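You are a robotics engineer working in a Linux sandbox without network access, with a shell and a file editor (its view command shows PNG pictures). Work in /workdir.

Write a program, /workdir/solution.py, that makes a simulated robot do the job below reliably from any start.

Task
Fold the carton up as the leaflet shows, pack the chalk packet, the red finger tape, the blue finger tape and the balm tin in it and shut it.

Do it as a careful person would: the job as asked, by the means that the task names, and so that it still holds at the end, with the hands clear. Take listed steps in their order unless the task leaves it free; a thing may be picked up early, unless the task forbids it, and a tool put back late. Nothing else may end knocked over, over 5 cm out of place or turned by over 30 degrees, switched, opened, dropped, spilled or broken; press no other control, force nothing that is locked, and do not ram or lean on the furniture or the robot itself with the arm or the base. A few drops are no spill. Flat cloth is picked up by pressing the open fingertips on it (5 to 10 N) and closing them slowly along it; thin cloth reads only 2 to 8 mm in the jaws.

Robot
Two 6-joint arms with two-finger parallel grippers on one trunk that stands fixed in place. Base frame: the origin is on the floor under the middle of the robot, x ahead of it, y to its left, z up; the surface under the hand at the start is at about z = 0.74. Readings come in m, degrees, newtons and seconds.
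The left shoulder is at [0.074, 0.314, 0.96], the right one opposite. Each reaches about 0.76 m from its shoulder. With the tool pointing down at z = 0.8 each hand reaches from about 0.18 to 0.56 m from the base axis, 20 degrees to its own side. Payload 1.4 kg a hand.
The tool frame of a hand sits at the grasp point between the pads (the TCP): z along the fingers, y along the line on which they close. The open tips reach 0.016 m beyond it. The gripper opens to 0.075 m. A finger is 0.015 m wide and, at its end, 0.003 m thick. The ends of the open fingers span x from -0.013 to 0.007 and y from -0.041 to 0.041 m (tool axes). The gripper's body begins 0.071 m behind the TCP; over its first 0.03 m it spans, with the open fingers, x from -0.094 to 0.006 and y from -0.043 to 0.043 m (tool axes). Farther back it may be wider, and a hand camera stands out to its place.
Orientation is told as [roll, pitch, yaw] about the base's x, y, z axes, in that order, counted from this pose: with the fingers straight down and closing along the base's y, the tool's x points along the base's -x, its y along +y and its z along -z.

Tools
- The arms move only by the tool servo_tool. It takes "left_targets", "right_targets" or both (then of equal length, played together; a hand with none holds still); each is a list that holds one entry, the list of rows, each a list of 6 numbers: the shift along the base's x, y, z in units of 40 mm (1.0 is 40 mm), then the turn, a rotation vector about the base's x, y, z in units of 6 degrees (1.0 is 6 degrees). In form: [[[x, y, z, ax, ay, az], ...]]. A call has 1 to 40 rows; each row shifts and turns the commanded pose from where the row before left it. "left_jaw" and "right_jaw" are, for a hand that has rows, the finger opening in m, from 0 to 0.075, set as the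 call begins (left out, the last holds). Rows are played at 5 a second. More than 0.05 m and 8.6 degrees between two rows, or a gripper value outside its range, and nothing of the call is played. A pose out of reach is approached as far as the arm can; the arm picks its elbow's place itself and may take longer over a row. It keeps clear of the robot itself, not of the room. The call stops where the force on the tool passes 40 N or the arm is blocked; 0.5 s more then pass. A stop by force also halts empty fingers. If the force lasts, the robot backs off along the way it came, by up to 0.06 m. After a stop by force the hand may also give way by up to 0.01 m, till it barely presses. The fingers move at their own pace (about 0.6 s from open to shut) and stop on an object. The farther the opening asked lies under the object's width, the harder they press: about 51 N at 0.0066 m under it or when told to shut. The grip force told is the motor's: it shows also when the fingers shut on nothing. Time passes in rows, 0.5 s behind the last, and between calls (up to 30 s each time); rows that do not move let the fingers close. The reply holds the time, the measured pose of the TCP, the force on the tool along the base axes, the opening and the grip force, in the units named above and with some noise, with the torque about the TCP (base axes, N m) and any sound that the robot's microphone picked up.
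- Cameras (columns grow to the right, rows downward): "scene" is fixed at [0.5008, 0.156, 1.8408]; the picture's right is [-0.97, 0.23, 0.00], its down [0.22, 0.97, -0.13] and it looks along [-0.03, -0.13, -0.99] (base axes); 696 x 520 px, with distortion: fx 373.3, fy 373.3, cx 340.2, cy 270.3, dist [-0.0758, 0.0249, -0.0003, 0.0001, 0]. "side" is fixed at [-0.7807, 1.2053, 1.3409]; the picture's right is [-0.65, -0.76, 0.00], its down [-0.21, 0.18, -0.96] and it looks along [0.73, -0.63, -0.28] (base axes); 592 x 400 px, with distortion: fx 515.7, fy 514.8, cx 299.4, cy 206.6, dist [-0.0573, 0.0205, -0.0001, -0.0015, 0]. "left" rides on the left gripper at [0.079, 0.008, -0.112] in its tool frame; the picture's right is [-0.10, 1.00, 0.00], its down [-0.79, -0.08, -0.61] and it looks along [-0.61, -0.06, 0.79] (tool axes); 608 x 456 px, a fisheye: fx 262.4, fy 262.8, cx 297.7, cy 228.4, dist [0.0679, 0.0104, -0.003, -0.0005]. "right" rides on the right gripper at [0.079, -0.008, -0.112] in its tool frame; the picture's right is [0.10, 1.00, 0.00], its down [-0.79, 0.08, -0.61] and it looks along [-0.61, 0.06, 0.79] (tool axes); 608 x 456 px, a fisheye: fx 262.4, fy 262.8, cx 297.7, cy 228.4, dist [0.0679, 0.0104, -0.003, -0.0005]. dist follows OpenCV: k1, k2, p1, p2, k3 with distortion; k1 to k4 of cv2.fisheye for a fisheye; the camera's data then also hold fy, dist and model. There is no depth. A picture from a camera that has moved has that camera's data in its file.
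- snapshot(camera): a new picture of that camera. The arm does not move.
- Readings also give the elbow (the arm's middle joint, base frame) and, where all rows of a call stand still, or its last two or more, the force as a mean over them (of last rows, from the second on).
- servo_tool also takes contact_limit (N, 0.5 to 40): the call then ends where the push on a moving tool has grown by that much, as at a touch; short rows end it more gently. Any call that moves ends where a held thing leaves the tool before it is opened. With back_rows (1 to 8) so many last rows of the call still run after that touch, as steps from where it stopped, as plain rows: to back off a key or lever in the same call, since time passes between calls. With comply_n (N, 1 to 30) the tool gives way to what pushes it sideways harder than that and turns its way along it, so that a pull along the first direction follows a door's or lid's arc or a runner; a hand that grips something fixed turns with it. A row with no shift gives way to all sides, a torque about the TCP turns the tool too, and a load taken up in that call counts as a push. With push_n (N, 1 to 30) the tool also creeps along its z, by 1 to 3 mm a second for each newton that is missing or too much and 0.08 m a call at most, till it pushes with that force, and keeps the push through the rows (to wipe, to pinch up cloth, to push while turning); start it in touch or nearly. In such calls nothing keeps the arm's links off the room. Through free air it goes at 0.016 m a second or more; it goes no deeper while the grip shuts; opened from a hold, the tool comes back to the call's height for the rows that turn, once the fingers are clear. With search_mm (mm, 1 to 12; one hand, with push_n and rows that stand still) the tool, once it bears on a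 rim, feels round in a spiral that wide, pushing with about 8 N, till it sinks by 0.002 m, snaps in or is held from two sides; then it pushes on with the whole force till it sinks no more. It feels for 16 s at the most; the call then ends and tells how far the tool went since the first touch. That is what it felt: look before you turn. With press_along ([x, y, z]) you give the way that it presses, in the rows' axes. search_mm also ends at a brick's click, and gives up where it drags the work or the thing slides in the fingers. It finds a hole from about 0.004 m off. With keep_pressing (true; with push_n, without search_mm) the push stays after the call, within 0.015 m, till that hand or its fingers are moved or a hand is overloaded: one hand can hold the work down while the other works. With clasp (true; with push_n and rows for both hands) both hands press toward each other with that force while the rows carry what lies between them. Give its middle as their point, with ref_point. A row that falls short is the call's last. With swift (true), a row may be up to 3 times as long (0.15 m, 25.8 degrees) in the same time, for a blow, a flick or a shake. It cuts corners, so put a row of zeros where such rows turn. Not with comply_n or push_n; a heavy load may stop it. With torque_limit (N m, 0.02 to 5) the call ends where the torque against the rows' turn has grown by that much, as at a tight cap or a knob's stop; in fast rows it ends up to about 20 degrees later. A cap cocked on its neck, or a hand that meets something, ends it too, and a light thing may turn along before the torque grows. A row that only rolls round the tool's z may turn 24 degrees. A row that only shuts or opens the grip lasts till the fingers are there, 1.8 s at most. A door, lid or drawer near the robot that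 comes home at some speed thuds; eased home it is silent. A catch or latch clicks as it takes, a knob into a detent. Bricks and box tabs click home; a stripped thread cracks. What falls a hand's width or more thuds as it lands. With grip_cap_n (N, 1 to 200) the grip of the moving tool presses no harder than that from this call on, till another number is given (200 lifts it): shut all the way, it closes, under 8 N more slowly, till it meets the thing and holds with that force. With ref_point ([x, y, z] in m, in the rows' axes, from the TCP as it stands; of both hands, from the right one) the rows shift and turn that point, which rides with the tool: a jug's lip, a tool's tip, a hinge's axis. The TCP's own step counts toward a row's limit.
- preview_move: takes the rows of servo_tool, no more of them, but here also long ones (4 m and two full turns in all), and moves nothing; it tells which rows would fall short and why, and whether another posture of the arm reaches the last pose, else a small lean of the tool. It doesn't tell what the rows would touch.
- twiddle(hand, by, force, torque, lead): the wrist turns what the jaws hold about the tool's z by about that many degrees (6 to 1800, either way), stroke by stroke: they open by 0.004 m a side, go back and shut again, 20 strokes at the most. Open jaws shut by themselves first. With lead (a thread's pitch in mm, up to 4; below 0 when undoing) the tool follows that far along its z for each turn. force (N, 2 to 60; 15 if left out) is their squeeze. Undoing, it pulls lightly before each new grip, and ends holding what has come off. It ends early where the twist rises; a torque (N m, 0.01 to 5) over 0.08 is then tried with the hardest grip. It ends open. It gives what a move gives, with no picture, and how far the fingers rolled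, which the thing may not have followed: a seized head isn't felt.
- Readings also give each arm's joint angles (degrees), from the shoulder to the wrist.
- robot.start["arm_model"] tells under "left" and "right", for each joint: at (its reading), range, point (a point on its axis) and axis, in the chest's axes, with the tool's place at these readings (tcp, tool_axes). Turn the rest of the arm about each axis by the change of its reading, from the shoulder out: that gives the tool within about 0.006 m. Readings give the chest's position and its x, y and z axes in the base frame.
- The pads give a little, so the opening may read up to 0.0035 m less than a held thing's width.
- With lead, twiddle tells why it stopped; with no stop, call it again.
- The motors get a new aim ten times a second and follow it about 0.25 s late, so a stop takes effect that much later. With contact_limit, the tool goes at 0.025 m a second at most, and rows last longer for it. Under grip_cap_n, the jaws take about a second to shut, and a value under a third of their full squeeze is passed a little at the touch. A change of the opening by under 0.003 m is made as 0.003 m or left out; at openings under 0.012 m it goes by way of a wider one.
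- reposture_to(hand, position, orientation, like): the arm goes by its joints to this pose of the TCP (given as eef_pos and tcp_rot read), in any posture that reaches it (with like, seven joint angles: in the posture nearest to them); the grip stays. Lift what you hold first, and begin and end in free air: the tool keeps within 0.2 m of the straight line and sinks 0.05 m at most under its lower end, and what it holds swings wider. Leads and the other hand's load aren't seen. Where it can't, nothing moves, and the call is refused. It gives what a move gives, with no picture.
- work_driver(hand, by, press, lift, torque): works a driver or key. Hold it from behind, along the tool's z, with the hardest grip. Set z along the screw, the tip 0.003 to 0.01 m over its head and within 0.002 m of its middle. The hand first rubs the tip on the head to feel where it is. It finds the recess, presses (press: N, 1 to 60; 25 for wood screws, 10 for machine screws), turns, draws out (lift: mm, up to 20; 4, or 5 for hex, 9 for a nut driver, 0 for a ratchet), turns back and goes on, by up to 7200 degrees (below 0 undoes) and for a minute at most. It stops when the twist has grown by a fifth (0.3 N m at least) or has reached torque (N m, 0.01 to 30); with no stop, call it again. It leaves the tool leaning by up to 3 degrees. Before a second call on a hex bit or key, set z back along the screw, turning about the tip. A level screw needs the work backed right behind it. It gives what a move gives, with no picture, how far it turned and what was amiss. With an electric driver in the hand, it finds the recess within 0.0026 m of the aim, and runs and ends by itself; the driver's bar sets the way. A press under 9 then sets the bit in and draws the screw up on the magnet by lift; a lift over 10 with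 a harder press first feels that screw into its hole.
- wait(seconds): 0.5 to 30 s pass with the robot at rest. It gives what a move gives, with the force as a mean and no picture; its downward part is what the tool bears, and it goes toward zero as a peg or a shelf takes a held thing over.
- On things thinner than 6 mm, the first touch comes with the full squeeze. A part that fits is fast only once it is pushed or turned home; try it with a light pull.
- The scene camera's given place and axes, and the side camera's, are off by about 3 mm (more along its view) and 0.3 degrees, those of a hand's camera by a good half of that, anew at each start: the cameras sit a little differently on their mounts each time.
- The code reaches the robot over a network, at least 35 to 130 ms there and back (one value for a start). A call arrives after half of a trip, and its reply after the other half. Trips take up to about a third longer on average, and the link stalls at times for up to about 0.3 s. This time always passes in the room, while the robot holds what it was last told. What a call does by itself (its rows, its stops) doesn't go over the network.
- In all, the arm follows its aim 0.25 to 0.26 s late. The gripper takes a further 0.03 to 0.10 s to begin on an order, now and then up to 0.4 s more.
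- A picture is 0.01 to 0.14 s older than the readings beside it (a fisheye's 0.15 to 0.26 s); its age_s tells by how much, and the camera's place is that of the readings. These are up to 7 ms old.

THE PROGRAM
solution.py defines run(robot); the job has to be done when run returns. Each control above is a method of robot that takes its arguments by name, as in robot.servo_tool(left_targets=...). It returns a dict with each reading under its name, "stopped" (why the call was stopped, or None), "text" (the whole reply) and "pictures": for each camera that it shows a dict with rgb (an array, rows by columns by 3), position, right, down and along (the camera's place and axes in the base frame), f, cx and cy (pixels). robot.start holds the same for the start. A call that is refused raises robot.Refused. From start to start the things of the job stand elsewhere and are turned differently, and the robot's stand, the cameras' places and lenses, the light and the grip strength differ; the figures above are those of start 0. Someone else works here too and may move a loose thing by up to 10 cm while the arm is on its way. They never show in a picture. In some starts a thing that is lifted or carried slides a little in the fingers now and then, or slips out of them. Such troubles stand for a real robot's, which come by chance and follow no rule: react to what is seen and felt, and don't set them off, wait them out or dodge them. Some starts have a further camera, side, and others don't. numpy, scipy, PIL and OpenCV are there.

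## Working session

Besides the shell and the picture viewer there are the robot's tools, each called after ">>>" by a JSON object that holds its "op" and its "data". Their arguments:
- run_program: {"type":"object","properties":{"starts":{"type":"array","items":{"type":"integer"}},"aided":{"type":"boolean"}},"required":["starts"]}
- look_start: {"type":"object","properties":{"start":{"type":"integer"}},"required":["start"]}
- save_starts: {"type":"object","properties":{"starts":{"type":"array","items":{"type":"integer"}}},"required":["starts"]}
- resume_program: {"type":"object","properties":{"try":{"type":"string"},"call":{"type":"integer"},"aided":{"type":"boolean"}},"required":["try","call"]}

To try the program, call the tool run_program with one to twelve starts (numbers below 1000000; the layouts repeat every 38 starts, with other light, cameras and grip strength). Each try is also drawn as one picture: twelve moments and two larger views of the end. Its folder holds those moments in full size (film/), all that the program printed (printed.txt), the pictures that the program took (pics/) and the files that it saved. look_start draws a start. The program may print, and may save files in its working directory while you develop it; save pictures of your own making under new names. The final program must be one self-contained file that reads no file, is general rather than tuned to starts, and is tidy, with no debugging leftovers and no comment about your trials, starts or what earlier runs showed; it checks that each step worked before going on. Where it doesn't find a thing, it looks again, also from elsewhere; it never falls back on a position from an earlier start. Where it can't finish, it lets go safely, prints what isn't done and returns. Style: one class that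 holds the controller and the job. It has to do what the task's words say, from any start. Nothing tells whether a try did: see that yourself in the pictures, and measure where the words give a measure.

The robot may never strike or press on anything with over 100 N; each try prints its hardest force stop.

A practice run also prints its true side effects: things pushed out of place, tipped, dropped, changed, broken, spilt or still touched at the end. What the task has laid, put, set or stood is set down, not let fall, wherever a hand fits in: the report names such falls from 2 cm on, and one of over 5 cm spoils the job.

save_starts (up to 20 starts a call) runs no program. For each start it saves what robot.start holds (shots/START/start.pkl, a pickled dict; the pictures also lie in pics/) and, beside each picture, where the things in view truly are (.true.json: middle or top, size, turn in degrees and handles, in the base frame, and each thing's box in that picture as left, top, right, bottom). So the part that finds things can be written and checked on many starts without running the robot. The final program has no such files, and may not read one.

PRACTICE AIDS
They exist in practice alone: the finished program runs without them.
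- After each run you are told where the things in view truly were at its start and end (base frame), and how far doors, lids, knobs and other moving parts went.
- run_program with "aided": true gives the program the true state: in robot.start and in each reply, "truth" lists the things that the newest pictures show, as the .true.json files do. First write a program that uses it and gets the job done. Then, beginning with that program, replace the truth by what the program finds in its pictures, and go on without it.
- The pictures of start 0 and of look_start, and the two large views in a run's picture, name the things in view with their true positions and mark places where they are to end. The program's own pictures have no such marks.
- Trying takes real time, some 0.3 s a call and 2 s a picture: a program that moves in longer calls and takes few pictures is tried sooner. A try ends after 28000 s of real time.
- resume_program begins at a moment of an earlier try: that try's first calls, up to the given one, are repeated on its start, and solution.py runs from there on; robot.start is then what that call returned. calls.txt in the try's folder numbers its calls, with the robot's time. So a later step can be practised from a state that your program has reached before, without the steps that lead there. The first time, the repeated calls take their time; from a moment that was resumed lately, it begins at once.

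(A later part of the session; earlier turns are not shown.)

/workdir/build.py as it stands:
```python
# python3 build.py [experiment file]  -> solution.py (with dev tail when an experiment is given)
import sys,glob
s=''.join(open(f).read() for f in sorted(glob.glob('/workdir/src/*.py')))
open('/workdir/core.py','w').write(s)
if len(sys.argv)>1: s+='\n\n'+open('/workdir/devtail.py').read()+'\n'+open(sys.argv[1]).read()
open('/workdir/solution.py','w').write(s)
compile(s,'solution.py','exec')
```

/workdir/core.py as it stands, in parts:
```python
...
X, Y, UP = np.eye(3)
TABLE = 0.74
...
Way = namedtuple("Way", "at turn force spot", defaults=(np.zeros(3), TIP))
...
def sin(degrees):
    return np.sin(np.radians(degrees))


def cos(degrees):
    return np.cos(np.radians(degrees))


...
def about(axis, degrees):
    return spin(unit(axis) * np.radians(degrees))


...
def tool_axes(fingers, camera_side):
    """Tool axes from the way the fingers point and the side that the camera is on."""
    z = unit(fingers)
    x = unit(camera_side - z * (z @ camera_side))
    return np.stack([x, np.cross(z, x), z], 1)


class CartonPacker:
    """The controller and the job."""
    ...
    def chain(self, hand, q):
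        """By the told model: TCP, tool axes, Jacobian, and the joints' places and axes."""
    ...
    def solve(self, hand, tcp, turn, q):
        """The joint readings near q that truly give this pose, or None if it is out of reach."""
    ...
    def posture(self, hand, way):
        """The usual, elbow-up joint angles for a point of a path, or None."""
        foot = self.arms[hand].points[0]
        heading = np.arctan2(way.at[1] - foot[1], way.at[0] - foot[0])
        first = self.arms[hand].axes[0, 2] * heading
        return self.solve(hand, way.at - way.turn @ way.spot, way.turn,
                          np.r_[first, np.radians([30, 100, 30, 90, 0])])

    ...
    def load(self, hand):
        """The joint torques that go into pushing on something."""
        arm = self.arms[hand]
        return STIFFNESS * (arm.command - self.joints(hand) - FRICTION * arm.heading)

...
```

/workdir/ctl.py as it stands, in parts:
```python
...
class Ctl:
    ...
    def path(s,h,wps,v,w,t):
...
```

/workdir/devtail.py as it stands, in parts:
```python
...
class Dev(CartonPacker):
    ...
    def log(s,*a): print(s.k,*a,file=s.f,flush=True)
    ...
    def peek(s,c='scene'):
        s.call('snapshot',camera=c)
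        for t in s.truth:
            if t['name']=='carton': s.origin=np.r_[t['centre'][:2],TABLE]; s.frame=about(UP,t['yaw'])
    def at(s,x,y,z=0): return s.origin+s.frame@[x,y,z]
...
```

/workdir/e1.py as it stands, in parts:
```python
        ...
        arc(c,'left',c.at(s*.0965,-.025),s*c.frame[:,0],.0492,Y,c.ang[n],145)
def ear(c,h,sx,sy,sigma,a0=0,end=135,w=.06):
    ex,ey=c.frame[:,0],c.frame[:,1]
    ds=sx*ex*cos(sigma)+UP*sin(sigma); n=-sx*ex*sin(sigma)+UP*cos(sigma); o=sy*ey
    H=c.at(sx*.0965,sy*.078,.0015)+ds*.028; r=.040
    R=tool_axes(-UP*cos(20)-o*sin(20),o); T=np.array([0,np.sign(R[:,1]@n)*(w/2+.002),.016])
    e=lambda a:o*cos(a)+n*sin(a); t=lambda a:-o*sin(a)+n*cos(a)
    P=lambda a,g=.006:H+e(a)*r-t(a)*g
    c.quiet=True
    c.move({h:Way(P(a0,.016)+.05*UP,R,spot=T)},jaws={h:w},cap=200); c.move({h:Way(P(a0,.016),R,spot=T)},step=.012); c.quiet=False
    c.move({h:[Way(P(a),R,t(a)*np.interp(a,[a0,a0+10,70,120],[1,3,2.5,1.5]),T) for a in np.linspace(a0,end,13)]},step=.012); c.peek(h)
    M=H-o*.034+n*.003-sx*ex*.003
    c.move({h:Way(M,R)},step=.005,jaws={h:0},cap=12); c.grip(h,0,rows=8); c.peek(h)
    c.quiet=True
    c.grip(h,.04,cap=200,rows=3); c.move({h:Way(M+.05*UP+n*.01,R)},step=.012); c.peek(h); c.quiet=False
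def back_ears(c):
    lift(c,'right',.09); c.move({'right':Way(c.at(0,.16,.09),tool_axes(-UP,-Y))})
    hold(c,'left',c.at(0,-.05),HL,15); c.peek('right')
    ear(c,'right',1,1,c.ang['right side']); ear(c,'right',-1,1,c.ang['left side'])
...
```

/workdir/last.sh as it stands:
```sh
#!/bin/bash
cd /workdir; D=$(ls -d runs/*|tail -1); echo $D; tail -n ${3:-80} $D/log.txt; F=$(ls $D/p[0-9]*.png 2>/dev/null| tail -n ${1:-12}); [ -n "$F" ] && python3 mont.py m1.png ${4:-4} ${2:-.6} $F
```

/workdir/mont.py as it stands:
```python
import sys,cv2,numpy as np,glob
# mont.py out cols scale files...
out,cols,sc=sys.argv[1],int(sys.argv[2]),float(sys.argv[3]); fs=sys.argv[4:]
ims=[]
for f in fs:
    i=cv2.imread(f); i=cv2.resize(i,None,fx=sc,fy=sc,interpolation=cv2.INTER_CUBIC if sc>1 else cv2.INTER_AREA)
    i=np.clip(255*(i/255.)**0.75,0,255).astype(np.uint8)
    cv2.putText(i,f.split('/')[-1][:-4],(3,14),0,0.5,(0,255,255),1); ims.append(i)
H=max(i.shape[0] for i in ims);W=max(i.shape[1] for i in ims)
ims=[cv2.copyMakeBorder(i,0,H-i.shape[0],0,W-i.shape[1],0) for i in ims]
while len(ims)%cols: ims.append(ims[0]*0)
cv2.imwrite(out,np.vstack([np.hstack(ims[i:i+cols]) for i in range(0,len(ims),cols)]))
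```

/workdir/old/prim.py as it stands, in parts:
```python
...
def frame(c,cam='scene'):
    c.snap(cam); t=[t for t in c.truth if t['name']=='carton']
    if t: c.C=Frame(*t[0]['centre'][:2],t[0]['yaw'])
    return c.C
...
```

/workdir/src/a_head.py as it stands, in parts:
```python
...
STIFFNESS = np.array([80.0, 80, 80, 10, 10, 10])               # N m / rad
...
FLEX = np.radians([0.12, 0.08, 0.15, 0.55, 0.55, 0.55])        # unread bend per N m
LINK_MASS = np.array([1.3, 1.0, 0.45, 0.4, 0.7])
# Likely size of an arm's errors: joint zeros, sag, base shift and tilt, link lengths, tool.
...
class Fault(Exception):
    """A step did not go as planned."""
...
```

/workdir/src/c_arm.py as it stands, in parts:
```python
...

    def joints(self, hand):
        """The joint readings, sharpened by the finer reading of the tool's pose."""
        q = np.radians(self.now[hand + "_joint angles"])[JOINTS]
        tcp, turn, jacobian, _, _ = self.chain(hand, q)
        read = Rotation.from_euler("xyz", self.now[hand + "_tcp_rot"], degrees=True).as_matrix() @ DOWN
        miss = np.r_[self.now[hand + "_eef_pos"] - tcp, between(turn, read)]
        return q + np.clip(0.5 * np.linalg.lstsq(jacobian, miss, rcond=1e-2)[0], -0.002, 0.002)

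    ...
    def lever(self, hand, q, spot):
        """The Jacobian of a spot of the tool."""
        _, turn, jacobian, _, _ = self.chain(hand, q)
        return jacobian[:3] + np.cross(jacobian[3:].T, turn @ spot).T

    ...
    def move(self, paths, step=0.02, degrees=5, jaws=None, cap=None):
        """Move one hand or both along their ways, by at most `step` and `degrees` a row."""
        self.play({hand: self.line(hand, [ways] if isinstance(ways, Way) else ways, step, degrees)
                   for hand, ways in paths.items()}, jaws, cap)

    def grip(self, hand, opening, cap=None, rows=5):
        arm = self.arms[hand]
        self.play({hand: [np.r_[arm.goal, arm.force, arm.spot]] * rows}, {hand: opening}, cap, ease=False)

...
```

```bash
cd /workdir
cat > off.py <<'EOF'
import pickle,sys
sys.path.insert(0,'/workdir')
from core import *
np.set_printoptions(precision=3,suppress=True,linewidth=200)
def mk(n=23):
    class R: start=pickle.load(open(f'/workdir/shots/{n}/start.pkl','rb'))
    return CartonPacker(R)
def feas(c,h,ways):
    q=c.posture(h,ways[0]); m=99; el=0; px=9
    for w in ways:
        if q is None: return None
        q=c.solve(h,w.at-w.turn@w.spot,w.turn,q)
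        if q is None: return None
        L=c.arms[h].limits; m=min(m,np.degrees(np.minimum(q-L[:,0],L[:,1]-q))[[0,1,3,4,5]].min()); el=max(el,np.degrees(q[2]))
        p,R=c.chain(h,q)[:2]; px=min(px,*[(p+R@v)[0] for v in([-.044,.075,-.09],[-.044,-.075,-.09],[.1,0,-.12])])
    return round(m),round(el),round(px,2)
EOF
cat > t1.py <<'EOF'
from off import *
c=mk()
for xc,yc in((.395,.08),(.395,.05),(.44,.08),(.44,.04)):
  O=np.array([xc,yc,TABLE]); F=about(UP,180)
  for sx,sy in((1,-1),(-1,-1),(1,1),(-1,1)):
    h='left' if sy<0 else 'right'; out=f'{xc} {yc} {"near" if sx>0 else "far "} {h:5s}'
    for cam in(1,-1):
      for lean in(0,15,30):
        s=84; ex,ey=F[:,0],F[:,1]; ds=sx*ex*cos(s)+UP*sin(s); n=-sx*ex*sin(s)+UP*cos(s); o=sy*ey; H=O+F@[sx*.0965,sy*.078,.0015]+ds*.032
        W=[]
        for a in np.linspace(0,155,12):
            e=o*cos(a)+n*sin(a); W.append(Way(H+e*.04,tool_axes(-ds*cos(lean)-e*sin(lean),e*cam)))
        W=[W[0]._replace(at=W[0].at+.04*UP)]+W+[W[-1]._replace(at=W[-1].at+.04*UP)]
        out+=f' | {cam},{lean}:{feas(c,h,W) or "-"}'.replace('np.float64','').replace(', ',',')
    print(out)
EOF
python3 t1.py
```

```text
0.395 0.08 near left  | 1,0:- | 1,15:- | 1,30:- | -1,0:(13,146,(0.21)) | -1,15:(25,149,(0.21)) | -1,30:(13,148,(0.21))
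0.395 0.08 far  left  | 1,0:(16,63,(0.37)) | 1,15:(17,90,(0.34)) | 1,30:(15,112,(0.31)) | -1,0:- | -1,15:- | -1,30:-
0.395 0.08 near right | 1,0:- | 1,15:- | 1,30:- | -1,0:- | -1,15:- | -1,30:-
0.395 0.08 far  right | 1,0:- | 1,15:- | 1,30:- | -1,0:- | -1,15:- | -1,30:-
0.395 0.05 near left  | 1,0:- | 1,15:- | 1,30:- | -1,0:(6,144,(0.21)) | -1,15:(17,149,(0.21)) | -1,30:(8,150,(0.21))
0.395 0.05 far  left  | 1,0:(13,58,(0.37)) | 1,15:(13,86,(0.34)) | 1,30:(8,109,(0.31)) | -1,0:- | -1,15:- | -1,30:-
0.395 0.05 near right | 1,0:- | 1,15:- | 1,30:- | -1,0:- | -1,15:- | -1,30:-
0.395 0.05 far  right | 1,0:- | 1,15:- | 1,30:- | -1,0:- | -1,15:- | -1,30:-
0.44 0.08 near left  | 1,0:- | 1,15:- | 1,30:- | -1,0:(16,136,(0.25)) | -1,15:(25,138,(0.26)) | -1,30:(5,137,(0.26))
0.44 0.08 far  left  | 1,0:- | 1,15:- | 1,30:- | -1,0:- | -1,15:- | -1,30:-
0.44 0.08 near right | 1,0:- | 1,15:- | 1,30:- | -1,0:- | -1,15:- | -1,30:-
0.44 0.08 far  right | 1,0:- | 1,15:- | 1,30:- | -1,0:- | -1,15:- | -1,30:-
0.44 0.04 near left  | 1,0:- | 1,15:- | 1,30:- | -1,0:(8,133,(0.25)) | -1,15:(16,138,(0.26)) | -1,30:-
0.44 0.04 far  left  | 1,0:- | 1,15:- | 1,30:- | -1,0:- | -1,15:- | -1,30:-
0.44 0.04 near right | 1,0:- | 1,15:- | 1,30:- | -1,0:- | -1,15:- | -1,30:-
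0.44 0.04 far  right | 1,0:- | 1,15:- | 1,30:- | -1,0:- | -1,15:- | -1,30:-
```

```bash
cd /workdir
cat > t1.py <<'EOF'
from off import *
import off
c=mk()
def feas(c,h,ways):
    q=c.posture(h,ways[0]); m=99; el=999; px=9
    for w in ways:
        if q is None: return None
        q=c.solve(h,w.at-w.turn@w.spot,w.turn,q)
        if q is None: return None
        L=c.arms[h].limits; m=min(m,np.degrees(np.minimum(q-L[:,0],L[:,1]-q))[[0,1,3,4,5]].min()); el=min(el,np.degrees(q[2]))
        p,R=c.chain(h,q)[:2]; px=min(px,*[(p+R@v)[0] for v in([-.044,.075,-.09],[-.044,-.075,-.09],[.1,0,-.12])])
    return f'{m:.0f},{el:.0f},{px:.2f}'
for xc,yc in((.395,.08),(.395,.05),(.44,.08),(.44,.04)):
  O=np.array([xc,yc,TABLE]); F=about(UP,180)
  for sx,sy in((1,-1),(-1,-1),(1,1),(-1,1)):
    h='left' if sy<0 else 'right'; out=f'{xc} {yc} {"near" if sx>0 else "far "} {h:5s}'
    for tilt in (0,-10):
      for lean in(20,35):
        s=74; ex,ey=F[:,0],F[:,1]; ds=sx*ex*cos(s)+UP*sin(s); n=-sx*ex*sin(s)+UP*cos(s); o=sy*ey; H=O+F@[sx*.0965,sy*.078,.0015]+ds*.028
        W=[]
        for a in np.linspace(0,170,18):
            e=o*cos(a)+n*sin(a); t=-o*sin(a)+n*cos(a); y=np.interp(a,[0,40,105],[30,45,0]); cam=o*cos(y)-sx*ex*sin(y)
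            R=tool_axes(-UP*cos(lean)-cam*sin(lean)-sx*ex*sin(tilt),cam); w=min(.055,.04*sin(max(a,90))+.015)
            W.append(Way(H+e*.04-t*(.016 if a==0 else .006),R,spot=np.array([0,np.sign(R[:,1]@n)*(w/2+.002),.016])))
        W=[W[0]._replace(at=W[0].at+.035*UP)]+W+[W[-1]._replace(at=W[-1].at+.035*UP)]
        out+=f' | {tilt},{lean}: {feas(c,h,W) or "-"}'
    print(out)
open('off.py','a').write(open('t1.py').read().split('c=mk()\n')[1].split('for xc,yc')[0])
EOF
python3 t1.py
```

```text
0.395 0.08 near left  | 0,20: - | 0,35: - | -10,20: - | -10,35: -
0.395 0.08 far  left  | 0,20: 35,72,0.40 | 0,35: 41,80,0.39 | -10,20: 47,89,0.39 | -10,35: 42,98,0.38
0.395 0.08 near right | 0,20: 26,103,0.18 | 0,35: 16,112,0.20 | -10,20: 23,93,0.20 | -10,35: 14,100,0.22
0.395 0.08 far  right | 0,20: - | 0,35: 43,57,0.39 | -10,20: 41,56,0.39 | -10,35: 62,77,0.38
0.395 0.05 near left  | 0,20: 4,128,0.18 | 0,35: - | -10,20: - | -10,35: -
0.395 0.05 far  left  | 0,20: 34,67,0.40 | 0,35: 44,78,0.39 | -10,20: 50,85,0.39 | -10,35: 46,96,0.38
0.395 0.05 near right | 0,20: 22,110,0.18 | 0,35: 11,116,0.20 | -10,20: 19,100,0.20 | -10,35: 9,104,0.22
0.395 0.05 far  right | 0,20: 24,40,0.40 | 0,35: 45,64,0.39 | -10,20: 45,65,0.39 | -10,35: 59,83,0.38
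0.44 0.08 near left  | 0,20: - | 0,35: - | -10,20: - | -10,35: -
0.44 0.08 far  left  | 0,20: 23,48,0.45 | 0,35: 33,60,0.43 | -10,20: 45,73,0.43 | -10,35: 40,83,0.42
0.44 0.08 near right | 0,20: 21,94,0.23 | 0,35: 12,100,0.24 | -10,20: 18,81,0.25 | -10,35: 10,86,0.26
0.44 0.08 far  right | 0,20: - | 0,35: - | -10,20: - | -10,35: 53,58,0.42
0.44 0.04 near left  | 0,20: - | 0,35: - | -10,20: - | -10,35: -
0.44 0.04 far  left  | 0,20: 19,37,0.45 | 0,35: 34,56,0.43 | -10,20: 43,66,0.43 | -10,35: 46,79,0.42
0.44 0.04 near right | 0,20: 16,103,0.23 | 0,35: 5,105,0.24 | -10,20: 13,91,0.25 | -10,35: 4,92,0.26
0.44 0.04 far  right | 0,20: - | 0,35: 30,38,0.43 | -10,20: 35,45,0.43 | -10,35: 55,68,0.42
```

```bash
cd /workdir; python3 - <<'EOF'
s=open('/workdir/src/c_arm.py').read()
a=s.index('    def joints(self')
s=s[:a]+'''    def comfortable(self, hand, ways):
        """Whether the arm can follow the ways clear of its limits and of the robot's chest."""
        limits, q = self.arms[hand].limits, self.posture(hand, ways[0])
        for way in ways:
            q = None if q is None else self.solve(hand, way.at - way.turn @ way.spot, way.turn, q)
            if q is None or q[2] < np.radians(45):
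                return False
            command = q + way.force @ self.lever(hand, q, way.spot) * (1 / STIFFNESS + FLEX)
            tcp, turn = self.chain(hand, command)[:2]
            if (np.minimum(command - limits[:, 0], limits[:, 1] - command).min() < np.radians(4)
                    or (tcp + GRIPPER_CORNERS @ turn.T)[:, 0].min() < CHEST_FRONT):
                return False
        return True

    def choose(self, hand, plans):
        """The first of the plans (each a list of ways) that suits the arm."""
        for ways in plans:
            if self.comfortable(hand, ways):
                return ways
        raise Fault(f"the {hand} hand cannot reach the work")

'''+s[a:]
open('/workdir/src/c_arm.py','w').write(s)
s=open('/workdir/src/a_head.py').read()
s=s.replace("LINK_MASS =","GRIPPER_CORNERS = np.array([[-0.044, 0.075, -0.09], [-0.044, -0.075, -0.09], [0.1, 0, -0.12]])\nCHEST_FRONT = 0.16\nLINK_MASS =")
open('/workdir/src/a_head.py','w').write(s)
s=open('/workdir/x_prim.py').read()
a=s.index('def ear('); b=s.index('def back_ears')
s=s[:a]+'''def ear(c,h,sx,sy,sigma,a0=0):
    ex,ey=c.frame[:,0],c.frame[:,1]
    ds=sx*ex*cos(sigma)+UP*sin(sigma); n=-sx*ex*sin(sigma)+UP*cos(sigma); o=sy*ey
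    H=c.at(sx*.0965,sy*.078,.0015)+ds*.028; r=.041
    A=np.r_[a0,np.linspace(a0,100,9),115,130,145,160,172]; W=np.r_[[.055]*10,.050,.044,.036,.026,.008]
    def plan(ahead,lean,tilt):
        L=[]
        for i,(a,w) in enumerate(zip(A,W)):
            e=o*cos(a)+n*sin(a); t=-o*sin(a)+n*cos(a); y=np.interp(a,[0,40,105],[min(ahead,30),ahead,0]); cam=o*cos(y)-sx*ex*sin(y)
            R=tool_axes(-UP*cos(lean)-cam*sin(lean)+X*sin(tilt),cam)
            L.append(Way(H+e*r-t*(.006 if i else .016),R,t*np.interp(a,[a0,a0+10,70,100,130],[1,2.5,2.2,1.5,0])*(i>0),np.array([0,np.sign(R[:,1]@n)*(w/2+.002),.016])))
        c.var=(ahead,lean,tilt)
        return [L[0]._replace(at=L[0].at+.035*UP)]+L+[L[-1]._replace(at=L[-1].at+.04*UP)]
    L=c.choose(h,(plan(a,l,t) for a in(45,32,22,12) for l,t in((20,0),(28,0),(28,10),(35,10)))); c.log('ear',c.var)
    c.quiet=True
    c.move({h:L[0]},jaws={h:W[0]},cap=200); c.move({h:L[1]},step=.012); c.quiet=False
    c.move({h:L[2:11]},step=.012); c.peek(h)
    c.move({h:L[11:13]},step=.008,jaws={h:W[11]}); c.move({h:L[13:15]},step=.008,jaws={h:W[13]}); c.peek(h)
    c.move({h:L[15]},step=.008,jaws={h:.007}); c.grip(h,.007,rows=3); c.peek(h)
    c.quiet=True
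    c.grip(h,.03,rows=2); c.move({h:L[16]},step=.012); c.peek(h); c.quiet=False
'''+s[b:]
open('/workdir/x_prim.py','w').write(s)
EOF
cat x_prim.py > e1.py; echo "def end(c): pass
def run(robot): stages(robot,[end,back_ears,front_ears,front_pinch],res=(27,'end'))" >> e1.py; python3 build.py e1.py
```

```text
(no output)
```

>>> {"op": "resume_program", "data": {"try": "runs/027_start23", "call": 107, "aided": true}}

```text
start 23: the program ran to its end; ended at 232 s after 66 calls; force stops 0; side effects: kit box is still touched; kit box left back ear is still touched; picture: runs/030_start23/film.png
truly, at the start (base frame, m): carton middle [0.348, 0.058, 0.741], turned -174.0 degrees; chalk packet middle [0.317, 0.348, 0.752], turned -179.0 degrees; carton inside top [0.348, 0.057, 0.743], turned -174.0 degrees; finger tape middle [0.357, 0.425, 0.75], turned -7.0 degrees; finger tape middle [0.62, -0.343, 0.75], turned 4.0 degrees; balm tin middle [0.534, -0.228, 0.75], turned 34.0 degrees; carton inner wall middle [0.332, 0.219, 0.741], turned to -0.0 degrees (shut 90.0, open 0.0); carton wall top middle [0.335, 0.192, 0.741], turned to -0.0 degrees (shut 90.0, open 0.0); carton front wall middle [0.338, 0.164, 0.741], turned to -0.0 degrees (shut 90.0, open 0.0); carton left front ear middle [0.458, 0.177, 0.741], turned to -0.0 degrees (shut 90.0, open 0.0); carton right back ear middle [0.238, -0.059, 0.741], turned to 0.0 degrees (shut 90.0, open 0.0); carton right front ear middle [0.217, 0.153, 0.741], turned to -0.0 degrees (shut 90.0, open 0.0); carton right lid wing middle [0.259, -0.162, 0.741], turned to 0.0 degrees (shut 90.0, open 0.0); carton back wall middle [0.359, -0.047, 0.741], turned to -0.0 degrees (shut 90.0, open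 0.0); carton right side middle [0.228, 0.046, 0.741], turned to 0.0 degrees (shut 90.0, open 0.0); carton lid middle [0.369, -0.148, 0.741], turned to 0.0 degrees (shut 90.0, open 0.0)
truly, at the end (base frame, m): carton middle [0.401, 0.083, 0.741], turned -176.0 degrees; chalk packet middle [0.317, 0.348, 0.752], turned -179.0 degrees; carton inside top [0.401, 0.081, 0.743], turned -176.0 degrees; finger tape middle [0.357, 0.425, 0.75], turned -7.0 degrees; finger tape middle [0.62, -0.343, 0.75], turned 4.0 degrees; balm tin middle [0.534, -0.228, 0.75], turned 34.0 degrees; carton back wall middle [0.407, -0.023, 0.742], turned to 0.1 degrees (shut 90.0, open 0.0); carton right back ear middle [0.328, 0.003, 0.773], turned to 95.4 degrees (shut 90.0, open 0.0); carton right front ear middle [0.29, 0.184, 0.765], turned to -0.7 degrees (shut 90.0, open 0.0); carton right side middle [0.297, 0.076, 0.765], turned to 73.3 degrees (shut 90.0, open 0.0); carton left back ear middle [0.484, 0.009, 0.774], turned to 88.7 degrees (shut 90.0, open 0.0); carton left side middle [0.505, 0.09, 0.765], turned to 71.3 degrees (shut 90.0, open 0.0); carton front wall middle [0.394, 0.189, 0.742], turned to 0.0 degrees (shut 90.0, open 0.0); carton lid middle [0.414, -0.124, 0.742], turned to -0.1 degrees (shut 90.0, open 0.0); carton wall top middle [0.392, 0.217, 0.742], turned to -0.0 degrees (shut 90.0, open 0.0); carton inner wall middle [0.39, 0.244, 0.742], turned to -0.0 degrees (shut 90.0, open 0.0)
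truly, parts that move: carton inner wall turns from 90 (shut) to 0 (open) degrees: -0 at the start, -0 to -0 on the way, -0 at the end; carton wall top turns from 90 (shut) to 0 (open) degrees: -0 at the start, -0 to -0 on the way, -0 at the end; carton front wall turns from 90 (shut) to 0 (open) degrees: -0 at the start, -0 to -0 on the way, 0 at the end; carton left front ear turns from 90 (shut) to 0 (open) degrees: -0 at the start, -1.3 to -0 on the way, -1.3 at the end; carton right back ear turns from 90 (shut) to 0 (open) degrees: 0 at the start, -0.7 to 172 on the way, 95.4 at the end; carton right front ear turns from 90 (shut) to 0 (open) degrees: -0 at the start, -0.7 to -0 on the way, -0.7 at the end; carton right lid wing turns from 90 (shut) to 0 (open) degrees: 0 at the start, 0 to 0.1 on the way, 0.1 at the end; carton back wall turns from 90 (shut) to 0 (open) degrees: -0 at the start, -0 to 0.1 on the way, 0.1 at the end
```

```bash
cd /workdir; ./last.sh 12 .6 80 4
```

```text
runs/030_start23
107 #### stage end
107 #### stage back_ears
109 r [392.  19. 832.] err [-2.4  2.6  1.7] dr [1. 1. 0.] F [ 0. -0. -1.] w 0.0 g 37.2
111 r [398. -80. 826.] err [-3.5 -1.2 -3.6] dr [-0.  0. -0.] F [-0. -0.  1.] w 0.0 g 37.1
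117 l [380. 132. 741.] err [-6.1  0.6 -2. ] dr [-0.  1.  0.] F [ -0.   0. -15.] w 0.0 g 36.5
118     right rfe=-1 rs=74 lfe=-1 ls=74 rbe=-1 ([0.39, 0.082, 0.741], -176.0, 0)
118 ear (45, 20, 0)
124 r [330.   9. 781.] err [-1.   8.2  1.8] dr [ 1. -0.  1.] F [-0.  0.  0.] w 55.0 g 0.1
125     right rbe=113 rs=80 rfe=-1 lfe=-1 ls=74 ([0.39, 0.082, 0.741], -176.0, 0)
127 r [327.  21. 778.] err [ 3.5  0.4 -0. ] dr [ 0. -1. -0.] F [-1. -0.  1.] w 44.2 g 0.3
129 r [309.  31. 773.] err [ 1.1 -3.4 -0.9] dr [-1. -0. -0.] F [-0.  1.  0.] w 26.2 g 0.5
130     right rbe=154 rs=75 rfe=-1 lfe=-1 ls=74 ([0.39, 0.082, 0.741], -176.0, 0)
132 r [303.  33. 772.] err [ 3.5 -3.9  0.4] dr [-1. -1. -1.] F [-1.  1. -1.] w 8.0 g 38.1
133 r [304.  33. 772.] err [ 3.7 -4.   0.3] dr [-1. -1. -1.] F [-0.  1. -1.] w 7.7 g 37.9
134     right rbe=172 rs=89 rfe=-1 lfe=-1 ls=74 ([0.39, 0.082, 0.741], -176.0, 0)
138     right rbe=96 rs=73 rfe=-1 lfe=-1 ls=74 ([0.39, 0.082, 0.741], -176.0, 0)
138 ear (45, 28, 10)
144 r [458.  17. 782.] err [-1.6  7.5  2.6] dr [ 1. -0.  0.] F [-0.  0.  0.] w 55.0 g 0.4
145     right lbe=110 ls=70 rfe=-1 rs=73 lfe=-1 ([0.39, 0.082, 0.741], -176.0, 0)
147 r [463.  28. 779.] err [-0.6 -3.1  1.4] dr [-0.  0. -0.] F [ 0.  1. -1.] w 43.8 g 0.3
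149 r [474.  43. 774.] err [-4.1 -3.9  0.2] dr [-1.  1. -0.] F [ 0.  1. -0.] w 25.9 g 0.5
150     right lbe=146 ls=61 rfe=-1 rs=73 lfe=-1 rbe=96 ([0.39, 0.082, 0.741], -176.0, 0)
152 r [479.  45. 780.] err [-6.8 -4.9  8.3] dr [-2.  1.  1.] F [ 2.  2. -3.] w 8.6 g 34.5
153 r [478.  45. 780.] err [-6.9 -4.9  8.3] dr [-2.  1.  1.] F [ 2.  2. -3.] w 8.6 g 33.9
154     right lbe=161 ls=82 rfe=-1 rs=73 lfe=-1 rbe=96 ([0.39, 0.082, 0.741], -176.0, 0)
158     right lbe=89 ls=58 rfe=-1 rs=73 lfe=-1 rbe=96 ([0.39, 0.082, 0.741], -176.0, 0)
158 #### stage front_ears
160 l [387. 131. 831.] err [0.9 0.  1.2] dr [-1.  0.  1.] F [-1. -1. -3.] w 0.0 g 36.9
162 l [375. 242. 828.] err [-3.4  0.7 -2.1] dr [-0.  1.  1.] F [ 0. -0.  2.] w 0.0 g 37.5
168 r [387.  42. 747.] err [-5.5 -0.   3.9] dr [0. 1. 0.] F [ -0.  -1. -20.] w 0.0 g 37.7
169     left rbe=95 rs=73 lbe=89 ls=71 rfe=-1 lfe=-1 ([0.401, 0.083, 0.741], -176.0, 0)
169 ear (32, 20, 0)
172 !! SHORT left hand would fall short: row 5 (row 5: the arm would meet the robot's body; short by 0.004 m and 0.0 degrees; no clear posture reaches the last pose from here; it does with the tool turned by [7.0, 12.0, -5.0] degrees about the base axes)
172 EXC [('stages', 330), ('front_ears', 434), ('ear', 421), ('move', 239), ('play', 313), ('play', 276)] Fault('a move would fall short')
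173     scene rbe=95 rfe=-1 rs=73 lbe=89 ls=71 ([0.401, 0.083, 0.741], -176.0, 0)
```

```bash
cd /workdir && ls && wc -l src/*.py x_prim.py devtail.py e1.py build.py
```

```text
__pycache__
build.py
cal23.pkl
cal24.pkl
cam.py
core.py
ctl.py
dev.py
devtail.py
e1.py
edge.py
fit0.py
kin.py
last.sh
m1.png
m2.png
mont.py
off.py
old
pics
runs
shots
solution.py
src
start0
summ.py
t1.py
tab.py
x_prim.py
z23left.npy
z23right.npy
   76 src/a_head.py
   11 src/b_class.py
  199 src/c_arm.py
  104 x_prim.py
   44 devtail.py
  106 e1.py
    7 build.py
  547 total
```

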